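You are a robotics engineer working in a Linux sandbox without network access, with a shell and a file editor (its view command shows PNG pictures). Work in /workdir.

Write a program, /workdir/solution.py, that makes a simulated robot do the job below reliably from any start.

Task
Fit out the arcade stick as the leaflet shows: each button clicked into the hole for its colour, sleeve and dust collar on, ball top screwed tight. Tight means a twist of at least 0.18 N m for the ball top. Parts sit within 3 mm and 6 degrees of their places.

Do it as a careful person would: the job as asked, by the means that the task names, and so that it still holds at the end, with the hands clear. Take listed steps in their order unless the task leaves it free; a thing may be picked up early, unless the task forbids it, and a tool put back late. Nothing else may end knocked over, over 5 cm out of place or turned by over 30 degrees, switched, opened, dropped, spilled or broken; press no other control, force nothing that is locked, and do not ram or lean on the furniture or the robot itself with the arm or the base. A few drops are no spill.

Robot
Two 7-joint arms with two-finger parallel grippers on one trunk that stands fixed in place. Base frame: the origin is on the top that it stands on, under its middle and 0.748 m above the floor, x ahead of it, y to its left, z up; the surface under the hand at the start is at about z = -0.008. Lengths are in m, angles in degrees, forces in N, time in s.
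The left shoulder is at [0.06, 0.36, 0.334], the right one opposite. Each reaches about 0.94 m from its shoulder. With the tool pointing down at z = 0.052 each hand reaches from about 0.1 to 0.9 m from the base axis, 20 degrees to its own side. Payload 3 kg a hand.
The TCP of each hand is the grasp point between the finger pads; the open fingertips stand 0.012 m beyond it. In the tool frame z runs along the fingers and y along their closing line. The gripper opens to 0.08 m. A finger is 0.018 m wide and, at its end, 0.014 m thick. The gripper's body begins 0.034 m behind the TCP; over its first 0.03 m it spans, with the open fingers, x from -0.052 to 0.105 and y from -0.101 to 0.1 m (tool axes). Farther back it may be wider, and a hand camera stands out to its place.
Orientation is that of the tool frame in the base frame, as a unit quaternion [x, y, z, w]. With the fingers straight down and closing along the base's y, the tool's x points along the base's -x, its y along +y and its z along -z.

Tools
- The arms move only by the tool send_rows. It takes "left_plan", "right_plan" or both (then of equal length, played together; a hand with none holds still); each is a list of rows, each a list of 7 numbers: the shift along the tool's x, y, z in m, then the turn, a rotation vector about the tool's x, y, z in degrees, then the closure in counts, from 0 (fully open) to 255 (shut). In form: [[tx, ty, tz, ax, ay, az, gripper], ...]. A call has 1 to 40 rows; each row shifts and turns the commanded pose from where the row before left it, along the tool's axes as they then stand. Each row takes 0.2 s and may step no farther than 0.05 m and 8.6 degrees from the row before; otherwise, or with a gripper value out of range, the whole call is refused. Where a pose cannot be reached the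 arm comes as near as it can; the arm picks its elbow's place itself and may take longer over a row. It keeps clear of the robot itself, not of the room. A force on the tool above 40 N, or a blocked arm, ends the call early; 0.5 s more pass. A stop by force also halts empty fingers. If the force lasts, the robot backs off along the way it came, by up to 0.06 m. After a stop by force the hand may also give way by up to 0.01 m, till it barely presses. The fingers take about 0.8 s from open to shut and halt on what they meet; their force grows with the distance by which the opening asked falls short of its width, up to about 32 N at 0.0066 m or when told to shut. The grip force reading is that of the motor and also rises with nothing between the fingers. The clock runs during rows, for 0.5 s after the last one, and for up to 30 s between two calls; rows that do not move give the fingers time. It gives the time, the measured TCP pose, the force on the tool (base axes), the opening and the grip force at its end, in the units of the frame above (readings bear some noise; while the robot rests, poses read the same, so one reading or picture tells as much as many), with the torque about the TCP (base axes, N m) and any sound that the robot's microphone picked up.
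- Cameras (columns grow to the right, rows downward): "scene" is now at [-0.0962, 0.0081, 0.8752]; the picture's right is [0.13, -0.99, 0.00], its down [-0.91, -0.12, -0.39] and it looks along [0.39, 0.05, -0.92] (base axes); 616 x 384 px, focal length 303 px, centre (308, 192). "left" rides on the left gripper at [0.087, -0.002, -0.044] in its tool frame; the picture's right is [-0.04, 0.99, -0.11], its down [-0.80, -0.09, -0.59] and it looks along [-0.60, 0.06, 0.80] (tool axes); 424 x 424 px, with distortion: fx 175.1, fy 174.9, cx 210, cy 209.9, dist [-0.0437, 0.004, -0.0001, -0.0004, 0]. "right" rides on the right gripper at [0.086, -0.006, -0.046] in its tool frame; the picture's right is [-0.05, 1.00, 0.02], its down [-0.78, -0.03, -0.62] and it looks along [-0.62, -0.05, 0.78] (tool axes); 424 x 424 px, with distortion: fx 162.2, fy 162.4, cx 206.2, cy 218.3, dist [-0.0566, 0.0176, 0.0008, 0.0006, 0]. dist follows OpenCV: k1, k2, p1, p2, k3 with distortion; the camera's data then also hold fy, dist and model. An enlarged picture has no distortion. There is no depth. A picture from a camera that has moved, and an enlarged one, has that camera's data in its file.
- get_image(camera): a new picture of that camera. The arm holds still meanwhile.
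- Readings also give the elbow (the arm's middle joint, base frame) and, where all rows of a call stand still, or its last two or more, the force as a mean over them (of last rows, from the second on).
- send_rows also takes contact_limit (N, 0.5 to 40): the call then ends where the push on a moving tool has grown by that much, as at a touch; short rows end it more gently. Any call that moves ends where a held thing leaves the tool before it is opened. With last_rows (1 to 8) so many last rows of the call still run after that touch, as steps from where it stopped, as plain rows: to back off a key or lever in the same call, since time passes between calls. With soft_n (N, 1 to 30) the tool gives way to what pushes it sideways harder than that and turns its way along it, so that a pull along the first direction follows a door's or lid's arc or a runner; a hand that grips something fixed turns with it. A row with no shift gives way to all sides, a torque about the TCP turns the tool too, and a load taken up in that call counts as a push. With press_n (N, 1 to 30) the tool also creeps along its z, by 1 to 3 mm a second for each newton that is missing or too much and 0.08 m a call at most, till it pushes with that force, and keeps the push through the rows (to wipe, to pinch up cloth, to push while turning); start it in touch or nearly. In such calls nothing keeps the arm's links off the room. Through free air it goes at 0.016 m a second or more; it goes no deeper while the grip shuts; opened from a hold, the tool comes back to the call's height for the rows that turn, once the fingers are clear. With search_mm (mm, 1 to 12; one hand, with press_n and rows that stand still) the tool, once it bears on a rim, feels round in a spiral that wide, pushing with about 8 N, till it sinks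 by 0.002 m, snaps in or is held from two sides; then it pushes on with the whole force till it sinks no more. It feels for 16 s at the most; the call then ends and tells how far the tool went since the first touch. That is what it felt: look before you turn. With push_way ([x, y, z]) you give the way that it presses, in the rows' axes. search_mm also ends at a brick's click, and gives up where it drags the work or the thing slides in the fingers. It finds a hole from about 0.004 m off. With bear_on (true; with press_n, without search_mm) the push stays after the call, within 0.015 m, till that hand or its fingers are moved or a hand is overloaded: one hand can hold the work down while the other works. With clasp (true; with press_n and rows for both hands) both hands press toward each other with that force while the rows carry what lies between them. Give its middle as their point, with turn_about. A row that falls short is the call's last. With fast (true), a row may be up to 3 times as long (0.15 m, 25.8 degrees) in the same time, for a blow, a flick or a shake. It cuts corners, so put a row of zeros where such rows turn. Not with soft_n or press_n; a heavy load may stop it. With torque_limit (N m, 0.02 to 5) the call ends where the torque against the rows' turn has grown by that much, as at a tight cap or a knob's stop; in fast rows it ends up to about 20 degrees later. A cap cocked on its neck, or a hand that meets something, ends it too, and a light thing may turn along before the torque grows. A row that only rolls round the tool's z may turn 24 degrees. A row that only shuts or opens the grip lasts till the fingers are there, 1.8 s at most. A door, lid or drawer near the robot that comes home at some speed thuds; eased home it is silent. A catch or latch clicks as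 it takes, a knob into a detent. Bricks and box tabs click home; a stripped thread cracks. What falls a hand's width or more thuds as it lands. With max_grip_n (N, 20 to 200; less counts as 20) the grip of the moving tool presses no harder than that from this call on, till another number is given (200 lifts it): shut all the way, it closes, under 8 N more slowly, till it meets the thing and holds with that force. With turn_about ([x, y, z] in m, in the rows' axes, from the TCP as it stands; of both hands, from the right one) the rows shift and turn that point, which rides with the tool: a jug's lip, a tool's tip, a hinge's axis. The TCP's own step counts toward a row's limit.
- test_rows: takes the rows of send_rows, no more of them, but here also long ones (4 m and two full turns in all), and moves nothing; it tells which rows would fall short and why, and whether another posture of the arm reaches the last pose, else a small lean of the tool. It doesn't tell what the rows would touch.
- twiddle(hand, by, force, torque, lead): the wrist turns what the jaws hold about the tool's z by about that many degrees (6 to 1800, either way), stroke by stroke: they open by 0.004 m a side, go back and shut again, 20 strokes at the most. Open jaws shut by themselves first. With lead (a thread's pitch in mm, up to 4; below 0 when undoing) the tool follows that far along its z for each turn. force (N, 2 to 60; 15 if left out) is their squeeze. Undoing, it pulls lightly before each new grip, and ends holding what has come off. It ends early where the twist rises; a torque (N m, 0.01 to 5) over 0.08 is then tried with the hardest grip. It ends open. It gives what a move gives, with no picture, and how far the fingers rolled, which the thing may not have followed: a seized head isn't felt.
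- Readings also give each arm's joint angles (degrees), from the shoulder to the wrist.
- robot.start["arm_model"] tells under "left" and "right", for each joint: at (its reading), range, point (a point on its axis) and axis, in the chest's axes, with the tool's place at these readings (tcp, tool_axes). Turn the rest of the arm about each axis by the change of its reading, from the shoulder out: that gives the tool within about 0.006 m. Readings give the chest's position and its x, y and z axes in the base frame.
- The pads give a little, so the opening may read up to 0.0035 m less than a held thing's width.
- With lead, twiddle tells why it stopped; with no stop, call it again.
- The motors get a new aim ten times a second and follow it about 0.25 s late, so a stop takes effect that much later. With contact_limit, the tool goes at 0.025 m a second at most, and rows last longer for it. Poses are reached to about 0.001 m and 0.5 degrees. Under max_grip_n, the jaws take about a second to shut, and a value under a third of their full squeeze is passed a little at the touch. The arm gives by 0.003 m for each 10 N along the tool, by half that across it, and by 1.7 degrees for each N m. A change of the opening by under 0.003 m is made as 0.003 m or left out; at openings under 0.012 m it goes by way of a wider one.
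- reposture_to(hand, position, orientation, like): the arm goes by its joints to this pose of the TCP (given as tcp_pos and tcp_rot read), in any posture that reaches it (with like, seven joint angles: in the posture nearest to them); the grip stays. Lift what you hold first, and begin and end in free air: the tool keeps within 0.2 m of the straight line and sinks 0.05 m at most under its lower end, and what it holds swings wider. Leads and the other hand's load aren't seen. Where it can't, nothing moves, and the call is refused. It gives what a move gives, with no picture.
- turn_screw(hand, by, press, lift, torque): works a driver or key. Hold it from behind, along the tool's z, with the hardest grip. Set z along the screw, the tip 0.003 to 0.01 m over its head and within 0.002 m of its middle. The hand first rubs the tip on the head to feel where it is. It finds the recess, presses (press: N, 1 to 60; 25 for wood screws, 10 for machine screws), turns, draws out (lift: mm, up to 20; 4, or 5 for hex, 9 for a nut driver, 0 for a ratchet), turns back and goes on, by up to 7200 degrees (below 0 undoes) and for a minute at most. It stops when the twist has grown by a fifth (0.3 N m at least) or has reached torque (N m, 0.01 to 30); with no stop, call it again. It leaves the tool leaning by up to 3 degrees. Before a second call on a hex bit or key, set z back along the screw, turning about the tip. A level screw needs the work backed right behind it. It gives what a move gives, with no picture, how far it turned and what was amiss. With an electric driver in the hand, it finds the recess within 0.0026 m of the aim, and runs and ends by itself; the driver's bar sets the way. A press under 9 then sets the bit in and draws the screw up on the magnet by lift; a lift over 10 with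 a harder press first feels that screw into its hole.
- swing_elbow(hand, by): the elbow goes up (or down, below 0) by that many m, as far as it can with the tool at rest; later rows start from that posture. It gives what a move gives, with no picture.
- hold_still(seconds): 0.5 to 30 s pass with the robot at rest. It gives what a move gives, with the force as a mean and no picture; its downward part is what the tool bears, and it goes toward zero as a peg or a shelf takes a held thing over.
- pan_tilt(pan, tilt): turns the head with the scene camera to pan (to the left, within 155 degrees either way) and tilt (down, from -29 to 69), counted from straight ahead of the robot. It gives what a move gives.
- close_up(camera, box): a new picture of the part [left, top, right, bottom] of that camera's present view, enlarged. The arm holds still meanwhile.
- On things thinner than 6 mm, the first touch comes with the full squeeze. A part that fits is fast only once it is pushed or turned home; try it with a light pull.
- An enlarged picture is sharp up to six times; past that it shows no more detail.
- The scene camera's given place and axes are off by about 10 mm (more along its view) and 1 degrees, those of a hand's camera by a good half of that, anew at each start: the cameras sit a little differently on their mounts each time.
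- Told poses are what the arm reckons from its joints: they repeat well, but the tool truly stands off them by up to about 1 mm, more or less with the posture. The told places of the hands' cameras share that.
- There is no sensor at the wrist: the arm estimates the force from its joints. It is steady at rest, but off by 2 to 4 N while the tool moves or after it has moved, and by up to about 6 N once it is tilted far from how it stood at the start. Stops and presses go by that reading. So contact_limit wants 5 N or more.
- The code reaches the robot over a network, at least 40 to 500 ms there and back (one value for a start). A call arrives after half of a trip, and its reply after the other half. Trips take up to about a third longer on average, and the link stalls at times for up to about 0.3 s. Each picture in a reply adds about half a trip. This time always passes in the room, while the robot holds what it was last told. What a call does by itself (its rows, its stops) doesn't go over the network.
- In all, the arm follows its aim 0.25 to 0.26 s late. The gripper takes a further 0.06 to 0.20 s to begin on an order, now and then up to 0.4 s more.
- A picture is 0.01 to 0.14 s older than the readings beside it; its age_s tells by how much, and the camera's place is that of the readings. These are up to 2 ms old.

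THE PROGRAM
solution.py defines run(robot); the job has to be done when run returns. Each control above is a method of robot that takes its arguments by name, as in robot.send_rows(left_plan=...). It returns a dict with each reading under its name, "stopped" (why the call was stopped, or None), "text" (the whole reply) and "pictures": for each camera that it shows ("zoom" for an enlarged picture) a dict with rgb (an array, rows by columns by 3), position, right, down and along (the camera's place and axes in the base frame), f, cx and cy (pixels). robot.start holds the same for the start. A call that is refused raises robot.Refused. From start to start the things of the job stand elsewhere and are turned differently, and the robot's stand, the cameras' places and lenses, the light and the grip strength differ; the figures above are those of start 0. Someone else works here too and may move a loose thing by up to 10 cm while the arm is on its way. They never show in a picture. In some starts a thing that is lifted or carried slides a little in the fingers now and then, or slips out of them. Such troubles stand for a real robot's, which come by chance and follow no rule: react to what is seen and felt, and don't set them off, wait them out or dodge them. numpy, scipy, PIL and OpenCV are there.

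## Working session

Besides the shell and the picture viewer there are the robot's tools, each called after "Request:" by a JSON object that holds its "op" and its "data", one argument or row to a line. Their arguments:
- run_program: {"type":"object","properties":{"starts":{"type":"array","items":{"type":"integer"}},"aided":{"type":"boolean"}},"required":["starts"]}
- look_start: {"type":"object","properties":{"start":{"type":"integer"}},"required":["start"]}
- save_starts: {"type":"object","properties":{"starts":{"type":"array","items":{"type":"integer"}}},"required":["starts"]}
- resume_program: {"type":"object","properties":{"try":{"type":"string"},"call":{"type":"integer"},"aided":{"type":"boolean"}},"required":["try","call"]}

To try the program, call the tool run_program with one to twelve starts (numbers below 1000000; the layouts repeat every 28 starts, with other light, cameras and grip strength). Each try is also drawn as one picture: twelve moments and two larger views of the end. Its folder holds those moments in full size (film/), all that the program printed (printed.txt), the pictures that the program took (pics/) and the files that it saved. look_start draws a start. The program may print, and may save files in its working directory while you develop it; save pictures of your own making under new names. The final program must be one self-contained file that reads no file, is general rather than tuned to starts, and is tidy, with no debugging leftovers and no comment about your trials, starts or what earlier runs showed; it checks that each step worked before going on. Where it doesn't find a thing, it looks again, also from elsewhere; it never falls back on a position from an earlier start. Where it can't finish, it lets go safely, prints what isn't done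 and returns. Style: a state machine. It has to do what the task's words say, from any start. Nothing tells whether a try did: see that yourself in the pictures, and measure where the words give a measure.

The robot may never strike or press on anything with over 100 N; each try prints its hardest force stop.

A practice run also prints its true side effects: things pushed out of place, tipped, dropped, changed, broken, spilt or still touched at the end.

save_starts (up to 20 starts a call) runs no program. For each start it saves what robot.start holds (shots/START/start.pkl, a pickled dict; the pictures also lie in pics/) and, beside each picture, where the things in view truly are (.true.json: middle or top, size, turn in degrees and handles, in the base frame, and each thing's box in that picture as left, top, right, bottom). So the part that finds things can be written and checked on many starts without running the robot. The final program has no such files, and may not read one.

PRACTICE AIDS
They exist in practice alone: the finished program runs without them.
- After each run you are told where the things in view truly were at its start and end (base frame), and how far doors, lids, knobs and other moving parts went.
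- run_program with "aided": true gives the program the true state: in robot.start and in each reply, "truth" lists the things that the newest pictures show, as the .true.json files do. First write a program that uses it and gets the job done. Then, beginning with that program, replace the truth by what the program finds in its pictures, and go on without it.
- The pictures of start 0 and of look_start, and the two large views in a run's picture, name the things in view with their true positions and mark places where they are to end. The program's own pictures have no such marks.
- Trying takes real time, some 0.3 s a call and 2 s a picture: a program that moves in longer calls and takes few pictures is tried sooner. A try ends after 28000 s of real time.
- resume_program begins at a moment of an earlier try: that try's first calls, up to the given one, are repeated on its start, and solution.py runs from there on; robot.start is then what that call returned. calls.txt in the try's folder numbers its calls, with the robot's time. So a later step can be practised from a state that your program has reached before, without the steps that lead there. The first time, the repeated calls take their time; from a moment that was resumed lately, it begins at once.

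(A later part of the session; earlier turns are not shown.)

```bash
cd /workdir/dev; cat src/55_find.py src/58_calibrate.py src/60_room.py
```

```text
# ---------------------------------------------------------------- finding things

WORK_AREA = np.array([(-0.12, -0.48), (0.85, 0.85)])
SURE = 0.7
CASE_SLACK = (0.003, 0.003, 0.0001, 0, 0, 0.5)

CARD_LEAN = 30.0
CARD_HEIGHT = 0.718
CARD_BALL = (0.2941, 0.1537)
CARD_BUTTONS = [(0.3576, 0.1682), (0.3866, 0.1783), (0.4162, 0.1782), (0.4443, 0.17),
                (0.3539, 0.1365), (0.3829, 0.1467), (0.4125, 0.1466), (0.4409, 0.1382)]


def score(body):
    return body.score


def around(point, radius):
    return np.array([point[:2] - radius, point[:2] + radius])


class Map:
    """A view laid onto a level, one millimetre to the pixel."""

    def __init__(self, view, level, area=WORK_AREA):
        self.view, self.level, self.corner = view, level, area[0]
        x, y = np.meshgrid(*[np.arange(low, high, 0.001) for low, high in area.T])
        pixels = view.project(np.stack([x, y, np.full_like(x, level)], -1))
        self.seen = view.holds(pixels)
        self.rgb = sample(view.smooth, pixels)

    def pixels(self, points):
        return (points[..., :2] - self.corner) * 1000

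    def points(self, pixels):
        return np.concatenate([self.corner + pixels / 1000, np.full_like(pixels[..., :1], self.level, float)], -1)

    def blobs(self, look, smallest, largest):
        """Middles of the patches of one look whose area is that of a disc between two diameters (mm)."""
        if look == "dark":
            grey = self.rgb.max(-1) + 4
            around = cv2.morphologyEx(grey, cv2.MORPH_CLOSE, np.ones((largest, largest), np.uint8))
            masks = [grey < share * around for share in (0.3, 0.5, 0.75)]
        else:
            like = likeness(self.rgb, look)
            masks = [like > least for least in (1.5, 2.0, 1.1, 0.6)]
        middles = []
        for mask in masks:
            mask = cv2.morphologyEx((mask & self.seen).astype(np.uint8), cv2.MORPH_OPEN, np.ones((3, 3), np.uint8))
            _, _, stats, centres = cv2.connectedComponentsWithStats(mask)
            for (_, _, width, height, area), centre in zip(stats[1:], centres[1:]):
                compact = max(width, height) < 3 * np.sqrt(area)
                fresh = all(norm(centre - other) > 5 for other in middles)
                if smallest < np.sqrt(area * 4 / np.pi) < largest and compact and fresh:
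                    middles.append(centre)
        return self.points(np.reshape(middles, (-1, 2)))


def find_case(top, fitted, hiders=()):
    """The case, from the pattern of its holes and of the buttons in them; None if it isn't seen."""
    spots = np.concatenate([top.blobs(look, 22, 42) for look in {"dark", *fitted.values()}]) @ [1, 1j, 0]
    holes, cases = HOLES @ [1, 1j, 0], []
    for (a, b), index in itertools.product(itertools.permutations(spots, 2), range(4)):
        turn = (b - a) / (holes[index + 4] - holes[index])
        if not 0.8 < abs(turn) < 1.25:
            continue
        line = turn, a - turn * holes[index]
        for tolerance in (0.009, 0.006):
            misses = np.abs(np.polyval(line, holes)[:, None] - spots)
            hit = misses.min(1) < tolerance
            if hit.sum() >= 4:
                line = np.polyfit(holes[hit], spots[misses.argmin(1)[hit]], 1)
        case = Case(np.array([line[1].real, line[1].imag, top.level]), spin(UP, np.angle(line[0])), abs(line[0]))
        case.fitted = fitted
        if hit.sum() >= 4 and all(norm(case.position - other.position) > 0.004 for _, other in cases):
            cases.append((hit.sum() - 100 * misses.min(1)[hit].mean(), case))
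    cases = [fit(top.view, case, (0.01, 0.01, 0.01, 1, 1, 3), (0.004, 0.003, 0.002, 0.001), hiders)
             for _, case in sorted(cases, key=lambda pair: -pair[0])[:3]]
    return max((case for case in cases if case.score > 0.4), key=score, default=None)


def find_leaflet(top):
    """The colours of the holes in the leaflet's view from above, and the card's foot, axes and width."""
    discs = [(middle, colour) for colour in COLOURS for middle in top.blobs(colour, 6, 15)]
    pattern = np.array([CARD_BALL, *CARD_BUTTONS])

    def card(x):
        axes = spin(UP, x[2]) @ spin([0, 1, 0], np.radians(CARD_LEAN))
        return np.array([x[0], x[1], top.level]), axes, x[3]

    def printed(x):
        foot, axes, width = card(x)
        return top.view.on_level(top.view.project(foot + width * pattern @ [-axes[:, 1], axes[:, 2]]), top.level)

    for ball in top.blobs("purple", 6, 15):
        near = [disc for disc in discs if norm(disc[0] - ball - (0, -0.045, 0)) < 0.042]
        if len(near) < 8:
            continue
        middles = np.array([middle for middle, _ in near])
        x = least_squares(lambda x: np.ravel([printed(x)[0] - ball, printed(x)[1:].mean(0) - middles.mean(0)]),
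                          [ball[0] - 0.07, ball[1] + 0.1, 0, 0.4]).x
        match = norm(printed(x)[1:, None] - middles).argmin(1)
        best = least_squares(lambda x: np.ravel(printed(x) - [ball, *middles[match]]), x)
        if len(set(match)) == 8 and np.abs(best.fun).max() < 0.0025:
            return [near[index][1] for index in match], card(best.x)
    return None


def find_left_edge(top, card):
    """A point and the heading of the top's left edge, the line beyond the leaflet where it turns darker."""
    foot, axes, width = card
    corner = foot + axes[:, 1] * width / 2
    shade = np.log(cv2.blur(top.rgb, (9, 3)) + 4)
    step = shade[:-4] - shade[4:]
    sharp = np.clip(step.mean(-1) - cv2.blur(step.mean(-1), (1, 15)), -0.04, 0.04) * top.seen[4:]
    x, offsets = np.linspace(-0.02, 0.7, 120), np.arange(0.44, 0.84, 0.002)
    lines = []
    for slope in np.arange(-0.2, 0.2, 0.008):
        y = offsets[:, None] + slope * (x - 0.35)
        votes = sample(sharp, top.pixels(np.stack([np.broadcast_to(x, y.shape), y], -1))).mean(1)
        votes[offsets + slope * (corner[0] - 0.35) < corner[1]] = -1
        lines.append((votes.max(), offsets[votes.argmax()], slope))
    _, offset, slope = max(lines)
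    return np.array([0.35, offset, top.level]), np.arctan(slope)


def find_corner(top, card):
    """The far left corner of the top and the axes of its edges."""
    (foot, axes, width), (left, heading) = card, find_left_edge(top, card)
    square, start = spin(UP, heading), foot - axes[:, 1] * width / 2
    ahead, aside = np.arange(0.1, 0.36, 0.002), np.arange(0.06, 0.3, 0.01)
    strip = start + ahead[:, None, None] * square[:, 0] - aside[:, None] * square[:, 1]
    shade = np.median(np.log(sample(top.view.smooth, top.view.project(strip)).mean(-1) + 4), axis=1)
    darker = np.flatnonzero(shade[:-6] - shade[6:] > 0.25)
    far = start + square[:, 0] * (ahead[darker[0] + 6] if len(darker) else 0.16)
    return left + square[:, 0] * dot(far - left, square[:, 0]), square


def find_other_mat(top):
    """Outline (points in the base's x, y) of the green mat that another job lies on, or None."""
    rgb = cv2.blur(top.rgb, (5, 5))
    rgb /= np.percentile(rgb[top.seen][::50], 85, axis=0)
    green = (rgb @ (-1.15, 1, 0) > 0) & (rgb @ (-0.2, 1.2, -1) > 0) & top.seen
    green = cv2.morphologyEx(green.astype(np.uint8), cv2.MORPH_OPEN, np.ones((5, 5), np.uint8))
    patches = cv2.findContours(green, cv2.RETR_EXTERNAL, cv2.CHAIN_APPROX_SIMPLE)[0]
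    patches = [patch for patch in patches if cv2.contourArea(patch) > 5000]
    return top.points(cv2.convexHull(np.concatenate(patches))[:, 0])[:, :2] if patches else None


def resting(kind, scale, view, pixel, level, tilt=0.0, heading=0.0):
    """A part that rests on a level and shows at a pixel."""
    part = Part(kind, scale, np.zeros(3), spin(UP, np.radians(heading)) @ spin([0, 1, 0], np.radians(tilt)))
    part.position = view.on_level(pixel, level + part.depth())
    return part


def recognise(kind, scale, view, pixel, level, hiders, uneven=False):
    """The way of resting on a level that explains the patch at a pixel best; on uneven ground, at any tilt."""
    def best_of(tilts, slack, doubt):
        rough = [fit(view, resting(kind, scale, view, pixel, level, tilt, heading), slack, (0.01, 0.003), hiders)
                 for tilt in tilts for heading in range(0, 360, 24 if tilt % 180 else 360)]
        parts = [fit(view, part, slack, (0.003, 0.002, 0.002, 0.001), hiders) for part in sorted(rough, key=score)[-3:]]
        for part in parts:
            part.score -= doubt + 0.5 * (not true_to_colour(view, part))
        return parts

    found = []
    for way in [([0], (0.01, 0.01, 0.0004, 0, 0, 0), 0),
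                (KINDS[kind][0].rests, (0.01, 0.01, 0.0005, 0.5, 0.5, 30), 0.05 + 0.05 * (KINDS[kind][1] == "dark")),
                (range(25, 160, 26) if uneven else [], (0.01, 0.01, 0.003, 15, 15, 30), 0.1)]:
        found += best_of(*way)
        if max(map(score, found)) > 0.85:
            break
    return max(found, key=score)


def true_to_colour(view, part):
    """Whether a dark part's place shows no strong colour."""
    rgb = sample(view.smooth, view.project(part.position + circle(0.7 * part.radius))[None])[0]
    return part.look != "dark" or np.median(np.ptp(rgb, axis=1) / (rgb.max(1) + 20)) < 0.3


def find_parts(view, room, area=WORK_AREA, hiders=(), expected=None):
    """Loose parts on the top and on the case, the surest first."""
    case, plate = room.case, room.case.position[2]
    top, parts = Map(view, room.table + 0.012, area), []
    for kind in [kind for kind, count in room.wanted.items() if count]:
        shape, look = KINDS[kind]
        middles = list(top.blobs(look, int(1100 * shape.radius), int(2400 * shape.radius) + 22))
        for middle in middles + ([expected.position] if expected and expected.kind == kind else []):
            pixel = view.project(middle)
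            on_plate = view.on_level(pixel, plate + (0.004 if shape is BUTTON else 0))
            gaps = norm(case.place([*HOLES, SHAFT]) - on_plate)
            ways = []
            if not case.covers(on_plate, -0.012) and room.in_sight(view.origin, middle + 0.01 * UP):
                ways.append((room.table, [*hiders, case.block() if look == "dark" else case.rim()]))
            taken = gaps[[*case.fitted, -1]] if shape is BUTTON else gaps
            if case.covers(view.on_level(pixel, plate + shape.height / 2)) and taken.min() > 0.008:
                ways.append((plate, hiders, shape is BUTTON))
            if shape is BUTTON and gaps[:-1].min() < 0.015 and gaps.argmin() not in case.fitted:
                ways.append((plate - case.scale * BUTTON_BODY + UNCLICKED, hiders))
            parts += [recognise(kind, case.scale, view, pixel, *way) for way in ways]
    for part in parts:
        part.score -= 0.3 * room.foreign(part.position)
        part.score -= 0.2 * (not room.in_sight(view.origin, part.position + 0.3 * part.depth() * UP, [room.case_solid()]))
        if part.shape is BALL:
            part.axes = room.ball_axes
    return surest([part for part in parts if part.score > 0.58], room.wanted)


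def surest(parts, wanted, trust=score):
    """The best of the parts that don't overlap, no more of each kind than there are."""
    kept = []
    for part in sorted(parts, key=trust, reverse=True):
        apart = all(norm((part.position - other.position)[:2]) > 0.85 * (part.radius + other.radius) for other in kept)
        if apart and sum(other.kind == part.kind for other in kept) < wanted[part.kind]:
            kept.append(part)
    return kept
def adjust(sightings, case):
    """Fixes for the cameras' mounts and the true case, from the case as it was fitted in several views.

    sightings are (camera's name, view, case in that view).
    """
    cameras = sorted({name for name, _, _ in sightings})
    marks = np.array([*HOLES, SHAFT])
    pixels = [view.project(seen.place(marks)) for _, view, seen in sightings]

    def unpack(x):
        found = Case(x[:3], spin(UP, x[3]), x[4])
        found.fitted = case.fitted
        return dict(zip(cameras, x[5:].reshape(-1, 6))), found

    def misses(x):
        fixes, found = unpack(x)
        terms = [fix / np.repeat([0.008, 0.015], 3) for fix in fixes.values()]
        for (name, view, _), seen in zip(sightings, pixels):
            view, points = View(view.picture, fixes[name]), found.place(marks)
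            terms.append(((view.project(points) - seen) * view.pixel_size(points)[:, None] / 0.0005)[view.holds(seen)])
        return np.concatenate([np.ravel(term) for term in terms])

    guess = [*case.position, np.arctan2(case.axes[1, 0], case.axes[0, 0]), case.scale, *np.zeros(6 * len(cameras))]
    best = least_squares(misses, least_squares(misses, guess).x, loss="soft_l1")
    return *unpack(best.x), 0.0005 * np.sqrt(np.mean(best.fun ** 2))
# ---------------------------------------------------------------- the room

SELF_DISTANCE = 0.01


def box(low, high, origin=np.zeros(3), axes=np.eye(3), corner=0.0, pad=0.0):
    """A solid between two corners in a frame, its upright edges rounded and its faces padded."""
    low, high = np.array(low, float), np.array(high, float)
    return np.concatenate([origin + axes @ (low + high) / 2, axes.ravel(), (high - low) / 2, [corner, pad]])


def post(foot, radius, height, axes=np.eye(3), pad=0.0):
    return box((-radius, -radius, 0), (radius, radius, height), foot, axes, radius, pad)


def bulk(part, pad=0.0):
    return post(part.foot, part.radius, part.height, part.axes, pad)


def distances(points, solids):
    """Signed distances (..., solids) from points to solids."""
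    solids = np.array(solids, np.float32)
    axes, half, corner = solids[:, 3:12].reshape(-1, 3, 3), solids[:, 12:15], solids[:, 15]
    flat = np.reshape(points, (-1, 3)).astype(np.float32)
    x, y, z = (np.abs(flat @ axes[..., i].T - dot(solids[:, :3], axes[..., i])) - half[:, i] for i in range(3))

    def beyond(a, b):
        return np.sqrt(np.maximum(a, 0) ** 2 + np.maximum(b, 0) ** 2) + np.minimum(np.maximum(a, b), 0)

    gaps = beyond(beyond(x + corner, y + corner) - corner, z) - solids[:, 16]
    return gaps.reshape(*np.shape(points)[:-1], len(solids))


def trunk(shoulders, guarded):
    """The robot's mast and the pedestals of its arms; guarded adds the distance that the robot keeps from these."""
    solids = [post(-0.02 * UP, 0.055, 0.07), post(0.05 * UP, 0.042, 0.03),
              box((-0.04, -0.025, 0.08), (0.071, 0.025, 0.1), corner=0.008), post(0.1 * UP, 0.022, 0.9, spin([0, 1, 0], -0.22))]
    for shoulder in shoulders:
        foot = shoulder * (1, 1, 0)
        solids += [box((-0.104, -0.102, -0.02), (0.104, 0.102, 0), foot),
                   box((-0.155, -0.092, -0.02), (0.075, 0.092, 0.02), foot, corner=0.045, pad=0.011 * guarded),
                   box((-0.14, -0.072, 0), (0.07, 0.072, 0.1), foot, corner=0.065, pad=0.022 * guarded),
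                   post(foot, 0.058, 0.2, pad=0.014 * guarded)]
    return solids


class Room:
    """What is known of the things round the robot; doubt is how far their places may be off."""

    def __init__(self, shoulders):
        self.trunks = {guarded: trunk(shoulders, guarded) for guarded in (False, True)}
        self.case = self.card = self.corner = self.other_mat = None
        self.parts = []
        self.on_shaft = []
        self.wanted = Counter()
        self.ball_axes = np.eye(3)
        self.doubt = 0.03

    @property
    def table(self):
        return self.case.position[2] - self.case.scale * CASE_HEIGHT

    def support(self, point):
        return self.case.position[2] if self.case.covers(point) else self.table

    def foreign(self, point):
        """Whether a point lies well within the other job's mat."""
        if self.other_mat is None:
            return False
        return cv2.pointPolygonTest(self.other_mat.astype(np.float32), point[:2].tolist(), True) > 0.015

    def seat(self, kind, hole=None):
        """A part as it is to end."""
        if hole is None:
            foot = SHAFT + UP * (SHAFT_SHOULDER if KINDS[kind][0] is BALL else 0)
        else:
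            foot = HOLES[hole] - BUTTON_BODY * UP
        return Part(kind, self.case.scale, self.case.place(foot + UP * KINDS[kind][0].height / 2))

    def furniture(self, guarded=False):
        """The trunk, the walls, the sill, the leaflet and the other job, which gets the more room the farther in."""
        (foot, axes, width), (corner, square) = self.card, self.corner
        solids = [box((-2, 0, -1), (1, 1, 2), corner, square, pad=0.012 + self.doubt),
                  box((0, -2, -1), (1, 0, 2), corner, square, pad=self.doubt),
                  box((-0.055, -2, 0.06), (1, 0, 2), corner, square, pad=self.doubt),
                  box((0, -width / 2, -0.02), (0.12, width / 2, CARD_HEIGHT * width), foot, axes, pad=0.006 + self.doubt)]
        if self.other_mat is not None:
            mat = square @ [*(self.other_mat @ square[:2, :2]).max(0), self.table]
            solids += [box((-0.3, -1, -0.1), (0, -inset, height), mat, square)
                       for inset, height in ((0.025, 0.005), (0.09, 0.025), (0.16, 0.1))]
            solids.append(box((-0.04, -1, -0.1), (0.3, -0.14, 0.3), mat, square, pad=self.doubt))
        return self.trunks[guarded] + solids

    def case_solid(self):
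        case, half = self.case, self.case.scale * CASE_HALF
        return box((*-half, -0.1), (*half, 0), case.position, case.axes, case.scale * CASE_CORNER, self.doubt)

    def work(self, without=None):
        """The top, the case with what is on it, and the loose parts."""
        case, k, pad = self.case, self.case.scale, self.doubt
        solids = [box((-2, -2, -1), (2, 2, self.table), pad=pad), self.case_solid(),
                  post(case.place(SHAFT), k * SHAFT_RADIUS, k * SHAFT_HEIGHT, pad=pad)]
        for hole in case.fitted:
            solids += [post(case.place(HOLES[hole]), k * radius, k * (height - BUTTON_BODY))
                       for radius, height in BUTTON.rings[[4, 7]]]
        parts = self.parts + [self.seat(kind) for kind in self.on_shaft]
        return solids + [bulk(part, 0.002 + pad) for part in parts if part is not without]

    def in_sight(self, eye, points, more=()):
        """Whether neither the furniture nor more solids stand between an eye and the points."""
        shares = np.linspace(0, 1, 48)[:-1] ** 2 * 0.85
        along = points[..., None, :] + (eye - points)[..., None, :] * shares[:, None]
        return distances(along, [*self.furniture(), *more]).min((-1, -2)) > 0
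```

```bash
cd /workdir/dev; cat src/65_arm.py src/20_kinematics.py
```

```text
# ---------------------------------------------------------------- the robot

FULL_OPENING = 0.08
FINGERTIP = 0.012
FINGER_HALF_WIDTH = 0.009


class Setback(Exception):
    """A step didn't go as planned."""


class Refusal(Setback):
    """The robot wouldn't do a call, and nothing has moved."""


def fill(low, high, radius):
    """Spheres (x, y, z, radius) that fill a box."""
    lines = [np.linspace(a + radius, b - radius, int((b - a - 2 * radius) / (1.6 * radius) + 1.99))
             for a, b in zip(low, high)]
    return np.array([(*centre, radius) for centre in itertools.product(*lines)])


PALM = np.concatenate([fill((-0.021, -0.103, -0.0535), (0.021, 0.103, -0.0335), 0.01),
                       fill((-0.023, -0.104, -0.108), (0.023, 0.104, -0.038), 0.023),
                       fill((-0.033, -0.095, -0.155), (0.033, 0.095, -0.089), 0.033),
                       fill((-0.033, -0.05, -0.12), (0.033, 0.05, -0.054), 0.033),
                       fill((-0.054, -0.022, -0.054), (-0.044, 0.022, -0.044), 0.005),
                       fill((-0.055, -0.023, -0.085), (-0.027, 0.023, -0.044), 0.014)])
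HAND_CAMERA = np.array([(0.092, 0, -0.066, 0.023), (0.062, 0, -0.081, 0.011), (0.043, 0, -0.088, 0.011)])
FINGER = np.concatenate([fill((-0.009, 0, -0.008), (0.009, 0.014, FINGERTIP), 0.004),
                         fill((-0.011, 0.003, -0.04), (0.011, 0.028, -0.008), 0.011)])


def hand_spheres(opening):
    """Spheres that cover the gripper and its camera, in the tool frame."""
    finger = FINGER + (0, opening / 2, 0, 0)
    return np.concatenate([PALM, HAND_CAMERA, finger, finger * (1, -1, 1, 1)])


class Rig:
    """The robot with its latest readings and its scene camera."""

    def __init__(self, robot):
        self.robot, self.readings = robot, robot.start
        self.arms = [Arm(self, "left"), Arm(self, "right")]
        self.scene_fix = np.zeros(6)
        self.heard_snap = False

    def act(self, tool, **arguments):
        try:
            self.readings = getattr(self.robot, tool)(**arguments)
        except self.robot.Refused as refusal:
            raise Refusal(f"{tool} was refused: {refusal}") from None
        self.heard_snap |= any(line.startswith("heard") and "snap" in line for line in self.readings["text"].splitlines())
        return self.readings

    def close_up(self, camera, low, high):
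        return self.robot.close_up(camera=camera, box=[float(v) for v in (*low, *high)])["pictures"]["zoom"]

    def overview(self, camera, fix, tiles=3):
        """A sharp view of the work area."""
        whole = View(self.robot.get_image(camera=camera)["pictures"][camera])
        (near, right), (far, left) = WORK_AREA
        corners = whole.project(np.array([(near, 0, 0), (0.1, left, 0), (0.1, right, 0), (far + 0.1, 0, 0)]))
        low, high = np.maximum(corners.min(0), 1), np.minimum(corners.max(0), whole.size - 1)
        size = whole.size * min(0.98, np.max((high - low) / whole.size))
        low = np.clip((low + high - size) / 2, 2, whole.size - size - 2)
        cells = [low + size * cell / tiles for cell in itertools.product(range(tiles), repeat=2)]
        return View(stitch([self.close_up(camera, cell - 1, cell + size / tiles + 1) for cell in cells]), fix)


class Arm:
    """One arm with its gripper and camera.

    aim is the pose that it was last told; held is the part in its fingers, in the tool frame.
    """

    def __init__(self, rig, name):
        self.rig, self.name = rig, name
        self.chain = Chain(rig.readings, name)
        self.lens = rig.readings["pictures"][name]
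        self.mount = {key: self.lens[key] @ self.rotation for key in ("right", "down", "along")}
        self.eye = (self.lens["position"] - self.position) @ self.rotation
        self.fix = np.zeros(6)
        self.aim = self.position, self.rotation
        self.asked_opening = FULL_OPENING
        self.held = None
        self.refused = np.empty((0, 7))
        self.out_of_reach = []
        self.visited = []

    def reading(self, what):
        return np.array(self.rig.readings[f"{self.name}_{what}"])

    @property
    def position(self):
        return self.reading("tcp_pos")

    @property
    def rotation(self):
        return Rotation.from_quat(self.reading("tcp_rot")).as_matrix()

    @property
    def joints(self):
        return self.reading("joint angles")

    @property
    def opening(self):
        return float(self.reading("opening"))

    def carried(self):
        return self.held.moved(self.position, self.rotation)

    def hold(self, part):
        self.held = part.moved(-self.position @ self.rotation, self.rotation.T)

    def camera_at(self, position, rotation):
        told = {key: rotation @ axis for key, axis in self.mount.items()}
        return View(dict(self.lens, position=position + rotation @ self.eye, **told), self.fix)

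    def look(self, point, radius):
        """A close-up from the hand camera of what lies within a radius of a point."""
        whole = self.camera_at(self.position, self.rotation)
        pixels = whole.project(point + radius * np.concatenate([circle(1), [UP / 2, -UP / 2]]))
        low, high = np.clip([pixels.min(0), pixels.max(0)], 0, whole.size)
        size = whole.size * np.clip(np.max((high - low) / whole.size), 1 / 6, 0.95)
        low = np.clip((low + high - size) / 2, 1, whole.size - size - 1)
        return View(self.rig.close_up(self.name, low, low + size), self.fix)

    def fingers(self):
        """Corners of the blocks of the gripper that the hand camera can't see through."""
        gap, blocks = self.opening / 2, [((-0.03, 0.03), (-0.102, 0.102), (-0.04, -0.034))]
        for side in (-1, 1):
            blocks += [((-0.009, 0.009), (side * gap, side * (gap + 0.014)), (-0.007, FINGERTIP)),
                       ((-0.01, 0.01), (side * (gap + 0.009), side * (gap + 0.026)), (-0.034, -0.007))]
        return [self.position + np.array(list(itertools.product(*block))) @ self.rotation.T for block in blocks]

    def solids(self, joints):
        """The arm in a posture, as an obstacle."""
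        position, rotation, centres = self.chain.forward(joints)
        links = [post(centre, 0, 0, pad=radius + SELF_DISTANCE) for centre, radius in zip(centres, self.chain.ball_radius)]
        links.append(post(self.chain.shoulder - 0.15 * UP, 0.058, 0.18, pad=SELF_DISTANCE))
        return links + [box((-0.055, -0.105, -0.1), (0.11, 0.105, 0.015), position, rotation, pad=SELF_DISTANCE)]

    def line(self, position, rotation, step):
        """Poses on a straight way from the present aim."""
        start, axes = self.aim
        turn = np.zeros(3) if rotation is None else Rotation.from_matrix(axes.T @ rotation).as_rotvec()
        count = int(np.clip(np.ceil(max(norm(position - start) / step, np.degrees(norm(turn)) / 6)), 1, 40))
        return [(start + share * (position - start), axes @ Rotation.from_rotvec(share * turn).as_matrix())
                for share in np.linspace(0, 1, count + 1)[1:]]

    def arc(self, pivot, degrees, step, sink=0.0):
        """Poses of a clockwise turn about the upright line through a pivot."""
        start, axes = self.aim
        shares = np.linspace(0, 1, 2 + int(abs(degrees) / step))[1:]
        return [(pivot + turn @ (start - pivot) - share * sink * UP, turn @ axes)
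                for share, turn in zip(shares, spin(UP, -np.radians(degrees) * shares))]

    def plan(self, poses):
        """The rows that lead from the present aim through poses; the robot takes shifts to 0.1 mm."""
        (start, axes), rows = self.aim, []
        for position, rotation in poses:
            shift = np.round((position - start) @ axes, 4)
            turn = Rotation.from_matrix(axes.T @ rotation).as_rotvec(degrees=True)
            rows.append([*shift.tolist(), *turn.tolist(), float(255 * (1 - self.asked_opening / FULL_OPENING))])
            start, axes = start + axes @ shift, rotation
        return {f"{self.name}_plan": rows}

    def play(self, poses, **options):
        """Goes through poses; returns why that was stopped, if it was."""
        stopped = self.rig.act("send_rows", **self.plan(poses), **options)["stopped"]
        self.aim = (self.position, self.rotation) if stopped or "press_n" in options else poses[-1]
        return stopped

    def can_slide(self, position, rotation):
        """Whether the robot would go to a pose in a straight line."""
        return "fall short" not in self.rig.robot.test_rows(**self.plan(self.line(position, rotation, 0.02)))["text"]

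    def can_reach(self, position, rotation):
        """Whether the robot has any posture for a pose."""
        if not self.fell_short(position, rotation):
            if "no clear posture" not in self.rig.robot.test_rows(**self.plan([(position, rotation)]))["text"]:
                return True
            self.out_of_reach.append((position, rotation))
        return False

    def fell_short(self, position, rotation):
        """Whether a pose much like this one has proved out of reach."""
        return any(norm(position - place) < 0.0025 and angle_between(rotation, axes) < 6 for place, axes in self.out_of_reach)

    def move(self, position, rotation=None, step=0.02, **options):
        """Goes straight to a pose."""
        for _ in range(3):
            stopped = self.play(self.line(position, rotation, step), **options)
            if stopped:
                raise Setback(stopped)
            if norm(position - self.position) < 0.002:
                return
            self.aim = self.position, self.rotation
        raise Setback("the arm fell short of its aim")

    def rise(self, level):
        """Goes straight up to a level, also out of a touch."""
        for _ in range(3):
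            goal = np.array([*self.aim[0][:2], max(level, self.position[2])])
            if not self.play(self.line(goal, None, 0.01)):
                return
        raise Setback("the hand can't be raised")

    def feel(self, position, step=0.0012):
        """Creeps towards a point; returns whether a touch stopped it."""
        start, axes = self.aim
        stopped = self.play(self.line(position, None, step), contact_limit=6)
        if stopped and "as was asked" not in stopped:
            raise Setback(stopped)
        if stopped:
            way = unit(position - start)
            self.aim = start + way * dot(self.position - start, way), axes
        return bool(stopped)

    def set_opening(self, opening):
        self.asked_opening = min(opening, FULL_OPENING)
        self.play([self.aim] * 2)

    def reposture(self, joints):
        position, rotation, _ = self.chain.forward(joints)
        self.visited = self.visited[-11:] + [self.joints]
        stopped = self.rig.act("reposture_to", hand=self.name, position=position.tolist(), like=joints.tolist(),
                               orientation=Rotation.from_matrix(rotation).as_quat().tolist())["stopped"]
        arrived = not stopped and norm(position - self.position) < 0.002
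        self.aim = (position, rotation) if arrived else (self.position, self.rotation)
        if stopped:
            raise Setback(stopped)

    def parking(self):
        """The posture in which the arm is high up and out of the scene camera's way, its elbow off the wall."""
        postures = self.chain.postures(np.array([0.45, 0.28 * self.chain.side, 0.55]), FINGERS_DOWN, 1.0)
        elbows = self.chain.forward(postures)[2][:, self.chain.ball_link == 3][:, 1]
        return postures[np.argmin(norm(elbows - (0, 0.32 * self.chain.side, 0.7)) + np.abs(postures[:, 2]) / 5000)]
# ---------------------------------------------------------------- kinematics


def turn_between(axis, a, b):
    """Angle in radians about the axis that takes a towards b."""
    return np.arctan2(dot(np.cross(a, b), axis), dot(a, b) - dot(a, axis) * dot(b, axis))


def two_turns(first, second, a, b, sign):
    """Angles (s, t) with spin(first, s) spin(second, t) a = b, for square axes; NaN if none."""
    p, q = dot(b, first), dot(a, second)
    with np.errstate(invalid="ignore"):
        r = sign * np.sqrt(dot(a, a) - p * p - q * q)
    mid = p[..., None] * first + q[..., None] * second + r[..., None] * np.cross(first, second)
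    return turn_between(first, mid, b), turn_between(second, a, mid)


class Chain:
    """Joint geometry of one arm, with spheres that cover its links."""

    def __init__(self, start, hand):
        model = start["arm_model"][hand]
        chest, axes = np.array(start["chest position"]), np.array(start["chest axes"])
        self.at = np.array(model["at"])
        self.limits = np.array(model["range"])
        self.points = chest + np.array(model["point"]) @ axes
        self.axes = unit(np.array(model["axis"]) @ axes)
        self.tcp = chest + np.array(model["tcp"]) @ axes
        self.tool = Rotation.from_matrix((np.array(model["tool_axes"]) @ axes).T).as_matrix()
        self.shoulder = self.points[1]
        self.side = np.sign(self.shoulder[1])

        top, elbow, wrist, flange = self.points[[2, 3, 5, 6]]
        upper = unit(top - self.shoulder)
        fore = self.axes[4] * np.sign(self.axes[4] @ (wrist - elbow))
        strut, down = -self.side * self.axes[5], self.tool[:, 2]
        balls = [(1, self.shoulder + s * self.axes[1], 0.062) for s in (-0.075, 0.075)]
        balls += [(2, self.shoulder + s * upper, 0.064) for s in (0.1, 0.17, 0.24)]
        balls += [(3, elbow + s * self.axes[3], 0.06) for s in (-0.06, 0.0, 0.06)]
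        balls += [(3, wrist - s * fore, 0.062) for s in (0.32, 0.26, 0.2)]
        balls += [(4, wrist - s * fore + 0.08 * strut, 0.042) for s in (0.16, 0.11, 0.06)]
        balls += [(4, wrist + 0.07 * strut, 0.062), (5, wrist, 0.056)]
        balls += [(5, flange - s * down, r) for s, r in ((0.15, 0.052), (0.11, 0.052), (0.07, 0.047), (0.035, 0.047))]
        self.ball_link = np.array([b[0] for b in balls])
        self.ball_centre = np.array([b[1] for b in balls])
        self.ball_radius = np.array([b[2] for b in balls])

    def links(self, q):
        """Rigid motions (R, t) of the seven links for joint angles q (..., 7)."""
        angles = np.radians(np.asarray(q) - self.at)
        R, t, turns, shifts = np.eye(3), np.zeros(3), [], []
        for i in range(7):
            joint = spin(self.axes[i], angles[..., i])
            t = t + apply(R, self.points[i] - apply(joint, self.points[i]))
            R = R @ joint
            turns.append(R)
            shifts.append(t)
        return np.stack(turns, -3), np.stack(shifts, -2)

    def forward(self, q):
        """TCP, tool axes and the centres of the link spheres."""
        R, t = self.links(q)
        balls = apply(R[..., self.ball_link, :, :], self.ball_centre) + t[..., self.ball_link, :]
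        return apply(R[..., 6, :, :], self.tcp) + t[..., 6, :], R[..., 6, :, :] @ self.tool, balls

    def margin(self, q):
        """Degrees left to the nearest end of each joint."""
        return np.minimum(q - self.limits[:, 0], self.limits[:, 1] - q)

    def postures(self, position, rotation, step=4.0):
        """All postures that reach a pose, sampled along the last joint."""
        a, s, elbow, wrist = self.axes, self.shoulder, self.points[3], self.points[5]
        last = np.radians(np.arange(*self.limits[6], step) - self.at[6])
        turn = rotation @ self.tool.T
        R = turn @ spin(a[6], -last)
        flange = position + turn @ (self.points[6] - self.tcp)
        reach = flange + apply(R, wrist - self.points[6]) - s
        u, v = wrist - elbow, s - elbow
        with np.errstate(invalid="ignore"):
            bend = np.arccos((u @ u + v @ v - dot(reach, reach)) / (2 * norm(u) * norm(v)))
        q4 = turn_between(a[3], u, v) - bend
        to_shoulder = elbow + apply(spin(a[3], -q4), v) - wrist
        found = []
        for wrist_sign, shoulder_sign in itertools.product((1, -1), repeat=2):
            q5, q6 = two_turns(a[4], a[5], -apply(R.swapaxes(-1, -2), reach), to_shoulder, wrist_sign)
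            S = R @ spin(a[5], -q6) @ spin(a[4], -q5) @ spin(a[3], -q4)
            q1, q2 = two_turns(a[0], a[1], np.broadcast_to(a[2], reach.shape), apply(S, a[2]), shoulder_sign)
            q3 = turn_between(a[2], a[3], apply(spin(a[1], -q2) @ spin(a[0], -q1) @ S, a[3]))
            found.append(np.stack([q1, q2, q3, q4, q5, q6, last], -1))
        middle = self.limits.mean(1)
        q = middle + wrap(np.degrees(np.concatenate(found)) + self.at - middle)
        return q[np.all(self.margin(q) > 3, axis=1)]

    def jacobian(self, q):
        """How each joint shifts and turns the tool (..., 7, 6), with the tool's pose."""
        R, t = self.links(q)
        axes, points = apply(R, self.axes), apply(R, self.points) + t
        tcp = apply(R[..., 6, :, :], self.tcp) + t[..., 6, :]
        return np.concatenate([np.cross(axes, tcp[..., None, :] - points), axes], -1), tcp, R[..., 6, :, :] @ self.tool

    def dexterity(self, q):
        """How far the tool moves for a radian of the joints, the way that it moves least."""
        return np.linalg.svd(self.jacobian(q)[0] * np.repeat([1, 0.3], 3), compute_uv=False)[..., -1]

    def follow(self, q, position, rotation, steps=6):
        """Posture that least joint motion leads to from q (..., 7), and the distance left."""
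        q = np.array(q, float)
        for share in [1 / n for n in range(steps, 0, -1)] + [1, 1]:
            J, tcp, axes = self.jacobian(q)
            miss = Rotation.from_matrix(rotation @ axes.swapaxes(-1, -2)).as_rotvec()
            error = np.concatenate([position - tcp, miss], -1)
            gain = np.linalg.solve(J.swapaxes(-1, -2) @ J + 1e-5 * np.eye(6), error[..., None])
            q = q + share * np.degrees(J @ gain)[..., 0]
        return q, norm(position - self.forward(q)[0])
```

```bash
cd /workdir/dev; cat src/70_plan.py src/75_grips.py
```

```text
# ---------------------------------------------------------------- planning

Stance = namedtuple("Stance", "cost arm opening pitch rotation low high joints")
RETREATS = [(0, 0, 0.04), (0, 0, 0.12), (0, 0, 0.22), (0.08, 0, 0.04), (0.2, 0, 0.12)]
LEAST_GAP = 0.0015
LEVERS = np.array([0.7, 0.7, 0.5, 0.5, 0.25, 0.25, 0.12])


def stance_cost(stance):
    return stance.cost


class Planner:
    """Clear poses and ways for one arm among the solids of the room, as they stand now."""

    def __init__(self, arm, room, opening, without=None):
        self.arm, self.chain, self.room, self.opening = arm, arm.chain, room, opening
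        other = next(other for other in arm.rig.arms if other is not arm)
        self.solids = room.furniture(guarded=True) + room.work(without) + other.solids(other.parking())
        self.hand = hand_spheres(opening)
        self.loaded = self.hand
        if arm.held:
            self.loaded = np.vstack([self.hand, [*arm.held.position, np.hypot(arm.held.radius, arm.held.height / 2)]])

    def hand_gaps(self, spheres, position, rotation):
        """Gaps (..., solids) between the hand and each solid."""
        centres = position[..., None, :] + spheres[:, :3] @ rotation.swapaxes(-1, -2)
        return (distances(centres, self.solids) - spheres[:, 3:]).min(-2)

    def arm_gaps(self, joints):
        """Gaps of the links to each solid, of wrist and hand to the own upper arm, and to refused postures."""
        position, rotation, centres = self.chain.forward(joints)
        link, radius = self.chain.ball_link, self.chain.ball_radius
        to_room = (distances(centres[:, link > 1], self.solids) - radius[link > 1, None]).min(1)
        palm = position[:, None] + np.array([(0, -0.07, -0.065), (0, 0.07, -0.065), (0.075, 0, -0.068)]) @ rotation.swapaxes(1, 2)
        outer, reach = np.hstack([centres[:, link > 3], palm]), np.r_[radius[link > 3], [0.04] * 3]
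        to_self = norm(outer[:, :, None] - centres[:, None, link < 3]) - reach[:, None] - radius[link < 3]
        to_refused = np.radians(np.abs(joints[:, None] - self.arm.refused)) @ LEVERS - 0.08
        return np.column_stack([to_room, to_self.min((1, 2)), to_refused])

    def strain(self, joints):
        """Cost of postures for nearness to joint ends and solids; infinite where too near."""
        margin, gap = self.chain.margin(joints), self.arm_gaps(joints).min(1)
        cost = 2 * np.exp(-margin / 12).sum(1) + 4 * np.exp(-gap / 0.02) + np.maximum(joints[:, 3] - 155, 0) / 5
        cost += 0.4 * norm(joints[:, [2, 4]] / 90) ** 2 + 8 * np.exp(-self.chain.dexterity(joints) / 0.02)
        return np.where((margin.min(1) > 3) & (gap > 0.008), cost, np.inf)

    def stance(self, pitch, rotation, low, highs, cost=0.0):
        """The best posture for going straight from one of highs to low and back, or None."""
        if self.hand_gaps(self.hand, low, rotation).min() < LEAST_GAP or self.arm.fell_short(low, rotation):
            return None
        ways = [(high, self.hand_gaps(self.hand, np.linspace(low, high, 7), rotation).min(0)) for high in highs]
        ways = [(high, gaps) for high, gaps in ways if gaps.min() >= LEAST_GAP]
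        lower = self.chain.postures(low, rotation, 6.0) if ways else []
        strain = self.strain(lower) if len(lower) else np.empty(0)
        best = [index for index in np.argsort(strain)[:8] if np.isfinite(strain[index])]
        found = []
        for high, gaps in ways if best else []:
            upper, miss = self.chain.follow(lower[best], high, rotation, 3)
            total = (strain[best] + self.strain(upper)) / 2 + (np.abs(upper - lower[best]).max(1) / 30) ** 4
            total += np.abs(upper - self.arm.joints) @ LEVERS / 300 + np.where(miss < 0.001, 0, np.inf)
            total += cost + 3 * np.exp(-gaps / 0.006).sum()
            if np.isfinite(total.min()):
                found.append(Stance(total.min(), self.arm, self.opening, pitch, rotation, low, high, upper[total.argmin()]))
        return min(found, key=stance_cost, default=None)

    def gaps(self, joints):
        """All gaps (postures, ...) of the arm, the hand and what it holds."""
        return np.hstack([self.arm_gaps(joints), self.hand_gaps(self.loaded, *self.chain.forward(joints)[:2])])

    def is_clear(self, joints):
        """Whether a run of postures keeps its distance from each thing, or at least what its ends have."""
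        gaps = self.gaps(joints)
        return np.all(gaps > np.minimum(0.012, gaps[[0, -1]].min(0) - 0.003))

    def slide(self, joints, poses):
        """The postures along straight moves through poses, or None if the way isn't clear."""
        run = [joints]
        for position, rotation in poses:
            start, axes, _ = self.chain.forward(run[-1])
            turn = Rotation.from_matrix(axes.T @ rotation).as_rotvec()
            for share in np.linspace(0, 1, 2 + int(max(norm(position - start) / 0.012, norm(turn) / 0.1)))[1:]:
                joints, miss = self.chain.follow(run[-1], start + share * (position - start),
                                                 axes @ Rotation.from_rotvec(share * turn).as_matrix(), 1)
                if miss > 0.001 or self.chain.margin(joints).min() < 3 or np.abs(joints - run[-1]).max() > 10:
                    return None
                run.append(joints)
        run = np.array(run)
        return run if np.isfinite(self.strain(run[-1:])) and self.is_clear(run) else None

    def free_turn(self, joints, pivot, most):
        """How many of so many degrees the hand can turn, clockwise about the upright line through a pivot."""
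        run, angles = [joints], np.linspace(0, most, 2 + int(abs(most) / 6))
        position, rotation, _ = self.chain.forward(joints)
        for turn in spin(UP, -np.radians(angles[1:])):
            run.append(self.chain.follow(run[-1], pivot + turn @ (position - pivot), turn @ rotation, 1)[0])
        run = np.array(run)
        gap = np.hstack([self.arm_gaps(run), self.hand_gaps(self.hand, *self.chain.forward(run)[:2])]).min(1)
        margin, dexterity = self.chain.margin(run).min(1), self.chain.dexterity(run)
        free = (gap > min(0.01, gap[0] - 0.001)) & (margin > min(8, margin[0] - 1)) & (dexterity > min(0.04, 0.85 * dexterity[0]))
        free[1:] &= np.abs(np.diff(run, axis=0)).max(1) < 12
        return angles[np.cumprod(free).sum() - 1]

    def route(self, start, goal):
        """Postures that lead clear from start to goal, each a short way from the one before."""
        def between(a, b, step):
            return np.linspace(a, b, 2 + int(np.radians(np.abs(b - a)) @ LEVERS / step))

        nodes = [start, goal, self.arm.parking()]
        for joints, retreat in itertools.product((start, goal), RETREATS):
            position, rotation, _ = self.chain.forward(joints)
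            nodes.append(self.chain.follow(joints, position + retreat, rotation)[0])
        dice = np.random.default_rng(0)
        mixes = dice.dirichlet(np.full(len(nodes), 0.25), 300) @ nodes
        extra = np.concatenate([nodes[2:] + self.arm.visited, mixes + dice.normal(size=mixes.shape) * dice.uniform(0, 30, (300, 1))])
        extra = extra[self.chain.margin(extra).min(1) > 5]
        gaps = self.gaps(np.concatenate([nodes[:2], extra]))
        roomy = np.all(gaps[2:] > np.minimum(0.025, gaps[:2].min(0) + 0.005), axis=1)
        nodes = np.concatenate([nodes[:2], extra[roomy]])
        lengths = norm((nodes[:, None] - nodes) * LEVERS) + 10
        checked = set()
        for _ in range(300):
            _, previous = dijkstra(lengths, indices=1, return_predecessors=True)
            way = [0]
            while way[-1] > 1 or way[-1] == 0:
                way.append(previous[way[-1]])
            if way[-1] != 1:
                break
            for a, b in zip(way, way[1:]):
                if (a, b) not in checked and not self.is_clear(between(nodes[a], nodes[b], 0.02)):
                    lengths[a, b] = lengths[b, a] = np.inf
                    lengths[max(a, b)] *= 1.1 if max(a, b) > 1 else 1
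                    break
                checked.add((a, b))
            else:
                return [joints for a, b in zip(way, way[1:]) for joints in between(nodes[a], nodes[b], 1.0)[1:]]
        raise Refusal("no clear way was found for the arm")

    def viewpoint(self, point, yaw, pitch, distance, slant):
        """A posture, as near as can be to the one asked, from which the hand camera sees a point.

        slant is the angle between the fingers and the line of sight.
        """
        screens, patch = [self.room.case_solid()], point + np.vstack([circle(0.02, 6), 0 * UP])
        patch = patch[distances(patch, self.room.furniture() + screens).min(1) > 0.004]
        changes = itertools.product(range(-150, 181, 30), (0, -15, 15, -30, -45), (0, 0.06, 0.14, 0.26, 0.4))
        for turn, lean, back in sorted(changes, key=lambda c: abs(c[0]) / 60 + abs(c[1]) / 10 + c[2] / 0.05):
            rotation = tool_down(yaw + turn, pitch + lean)
            eye = point - rotation @ spin([0, 1, 0], -np.radians(slant)) @ UP * (distance + back)
            position = eye - rotation @ self.arm.eye
            if self.hand_gaps(self.hand, position, rotation).min() > 0.015 and self.room.in_sight(eye, patch, screens).all():
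                stance = self.stance(0, rotation, position, [position])
                if stance and stance.cost < 5:
                    return stance.joints
        return None
# ---------------------------------------------------------------- ways to take and to place

CARRY_HEIGHT = 0.055
STROKE = 160
UPRIGHT = 3
PLATE_SPOTS = [(-0.048, -0.022, 0), (-0.048, 0.022, 0)]
PITCH_TIERS = [(0,), (-10, 10), (-20, 20), (-15, 15, -25, 30), (40, -30)]
CRAMPED_TIERS = np.array_split(sorted(range(-39, 64, 3), key=abs), 4)
RIGHTING_PITCHES = (62, 58, 54, 50, 45, 35, 20, 0, -15, -25, -30, -35)


def lowest_tip(rotation):
    """The lowest edge of the fingertips, from the TCP."""
    lean = rotation[2, 0]
    return rotation @ (-np.sign(lean) * FINGER_HALF_WIDTH * (abs(lean) > 0.05), 0, FINGERTIP)


def upright_pitch(held):
    """The pitch of the hand at which a held part stands upright."""
    return np.degrees(np.arctan2(held.axis[0], -held.axis[2]))


def grip_point(part, rotation, room, grip=0):
    """Where the TCP goes to take a part; one that is to be turned over is taken with the very tips."""
    rise, back = part.scale * part.shape.grips[grip] - part.height / 2, 0.003 * grip * np.array([1, 1, 0])
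    if part.shape is BALL and part.tilt > UPRIGHT:
        rise, back = -0.001, 0.004 + 0.002 * grip
    elif part.tilt > 30:
        rise, back = min(rise, 0.0065) if part.tilt < 135 else 0.003 - part.height / 2, 0.004 + 0.002 * grip
    point = part.position + part.axis * rise - back * rotation[:, 2]
    floor = room.support(part.position) + (0.0045 if part.shape is COLLAR else 0.0025)
    return np.array([*point[:2], max(point[2], floor - lowest_tip(rotation)[2])])


def release_point(held, seat, rotation, room):
    """Where the TCP is when a held part is as far into its seat as the fingers can take it."""
    point = seat.position - rotation @ held.position
    if held.shape is BALL:
        return point + UP * held.scale * THREAD_LENGTH
    floor = room.case.position[2] + (0.0058 if held.shape is BUTTON else 0.003)
    return np.array([*point[:2], max(point[2] + 0.001, floor - lowest_tip(rotation)[2])])


def entry_height(seat, room):
    """The height at which a part's foot first meets its seat."""
    return room.case.position[2] + (0 if seat.shape is BUTTON else seat.scale * SHAFT_HEIGHT)


def approach_opening(part):
    width = part.scale * part.shape.width if part.tilt < 135 else 2 * part.radius
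    return width + 0.014


def release_opening(part):
    return part.scale * part.shape.width + 0.007


def stances(planner, pitches, aim, hover, yaws=range(0, 360, 15), watched=None, slants=(0,)):
    """Stances at aim(rotation), the best first; the camera should see the watched point from above them.

    slants are the ways up that may be tried: how far the hand draws back along its fingers as it rises.
    """
    found, room = [], planner.room
    for pitch, yaw in itertools.product(pitches, yaws):
        rotation = tool_down(yaw, pitch)
        low = aim(rotation)
        highs = [np.array([*(low - slant * rotation[:, 2])[:2], max(hover, low[2] + 0.025)]) for slant in slants]
        stance = planner.stance(pitch, rotation, low, highs, (pitch / 20) ** 2)
        if stance and watched is not None:
            seen = room.in_sight(stance.high + rotation @ planner.arm.eye, watched + circle(0.012, 6), [room.case_solid()])
            stance = stance._replace(cost=stance.cost + 6 * (1 - seen.mean()) + 20 * (not seen.any()))
        found += [stance] if stance else []
    return sorted(found, key=stance_cost)


def taking_stances(arm, room, part, pitch, cramped):
    """Stances at a loose part; in a cramped place the jaws open less and may take it higher up."""
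    planner = Planner(arm, room, approach_opening(part) - 0.007 * cramped, without=part)
    heading = np.degrees(np.arctan2(part.axis[1], part.axis[0]))
    yaws = (heading, heading + 180) if UPRIGHT < part.tilt < 170 else range(0, 360, 5 if cramped else 15)
    watched = np.array([*part.position[:2], room.support(part.position) + 0.007])
    return [stance._replace(cost=stance.cost + grip ** 2)
            for grip in range(len(part.shape.grips) if cramped else 1)
            for stance in stances(planner, [pitch], lambda rotation: grip_point(part, rotation, room, grip),
                                  room.case.position[2] + CARRY_HEIGHT, yaws, watched, (0.12, 0.06, 0) if cramped else (0,))]


def seating_stances(arm, room, held, seat):
    planner = Planner(arm, room, release_opening(held))
    pitch = upright_pitch(held)
    hover = entry_height(seat, room) + 0.028 - (tool_down(0, pitch) @ held.foot)[2]
    return stances(planner, [pitch], lambda rotation: release_point(held, seat, rotation, room), hover, range(0, 360, 10))


def turning_stances(arm, room, ball):
    """Stances round the ball top on its thread; those cost more that allow only short strokes."""
    planner, found = Planner(arm, room, release_opening(ball) + 0.002), []
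    for pitches in PITCH_TIERS:
        for stance in stances(planner, pitches, lambda _: ball.position + 0.001 * UP, ball.position[2] + 0.05, range(0, 360, 30))[:8]:
            joints, _ = arm.chain.follow(stance.joints, stance.low, stance.rotation)
            stroke = sum(abs(planner.free_turn(joints, ball.position, way * STROKE / 2)) for way in (-1, 1))
            found.append(stance._replace(cost=stance.cost + 2 * STROKE / (stroke + 1)))
        if any(stance.cost < 8 for stance in found):
            break
    return found


def as_held(part, stance):
    return part.moved(-stance.low @ stance.rotation, stance.rotation.T)


def plan_fetch(arms, room, part, seat, cramped=False):
    """Stances to take a part from, the best first, and whether it can go from them straight to its seat."""
    direct, indirect = [], []
    for pitches in CRAMPED_TIERS if cramped else PITCH_TIERS if part.tilt < 30 else [RIGHTING_PITCHES]:
        for arm, pitch in itertools.product(arms, pitches):
            takes = taking_stances(arm, room, part, pitch, cramped)
            if part.tilt > UPRIGHT:
                indirect += [take._replace(cost=0.1 * take.cost + righting_left(as_held(part, take))) for take in takes]
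            elif takes:
                seats = seating_stances(arm, room, as_held(part, takes[0]), seat)
                direct += [take._replace(cost=take.cost + seats[0].cost) for take in takes if seats]
                indirect += takes
        if any(stance.cost < 8 for stance in direct) or cramped and indirect:
            break
    if not indirect and not cramped:
        return plan_fetch(arms, room, part, seat, True)
    return sorted(direct or indirect, key=stance_cost), bool(direct)


def parts_in_the_way(arms, room, part, seat):
    """The loose parts that keep the hand from a part."""
    bare = copy.copy(room)
    bare.parts = [part]
    for take in plan_fetch(arms, bare, part, seat)[0][:1]:
        spheres = hand_spheres(take.opening)
        centres = take.low + spheres[:, :3] @ take.rotation.T
        return [other for other in room.parts
                if other is not part and np.min(distances(centres, [bulk(other)]) - spheres[:, 3:]) < 0.006]
    return []


def righting_left(held):
    """By how many degrees the hand's easy pitches fall short of standing a held part up."""
    return max(0.0, abs(wrap(upright_pitch(held) - 12)) - 25)


def free_spots(room):
    """Places on the top with room all round them; first the roomy ones that both arms reach well."""
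    x, y = np.meshgrid(np.arange(0.14, 0.6, 0.04), np.arange(-0.3, 0.6, 0.04))
    spots = np.stack([x.ravel(), y.ravel(), np.full(x.size, room.table)], 1)
    to_furniture = distances(spots, room.furniture(guarded=True)).min(1)
    gaps = np.minimum(distances(spots, room.work()[1:]).min(1), to_furniture)
    order = np.argsort(norm(spots - (0.38, 0.04, 0)) - 5 * np.minimum(gaps, 0.1) - 2 * np.minimum(to_furniture, 0.15))
    return spots[order][gaps[order] > 0.04]
```

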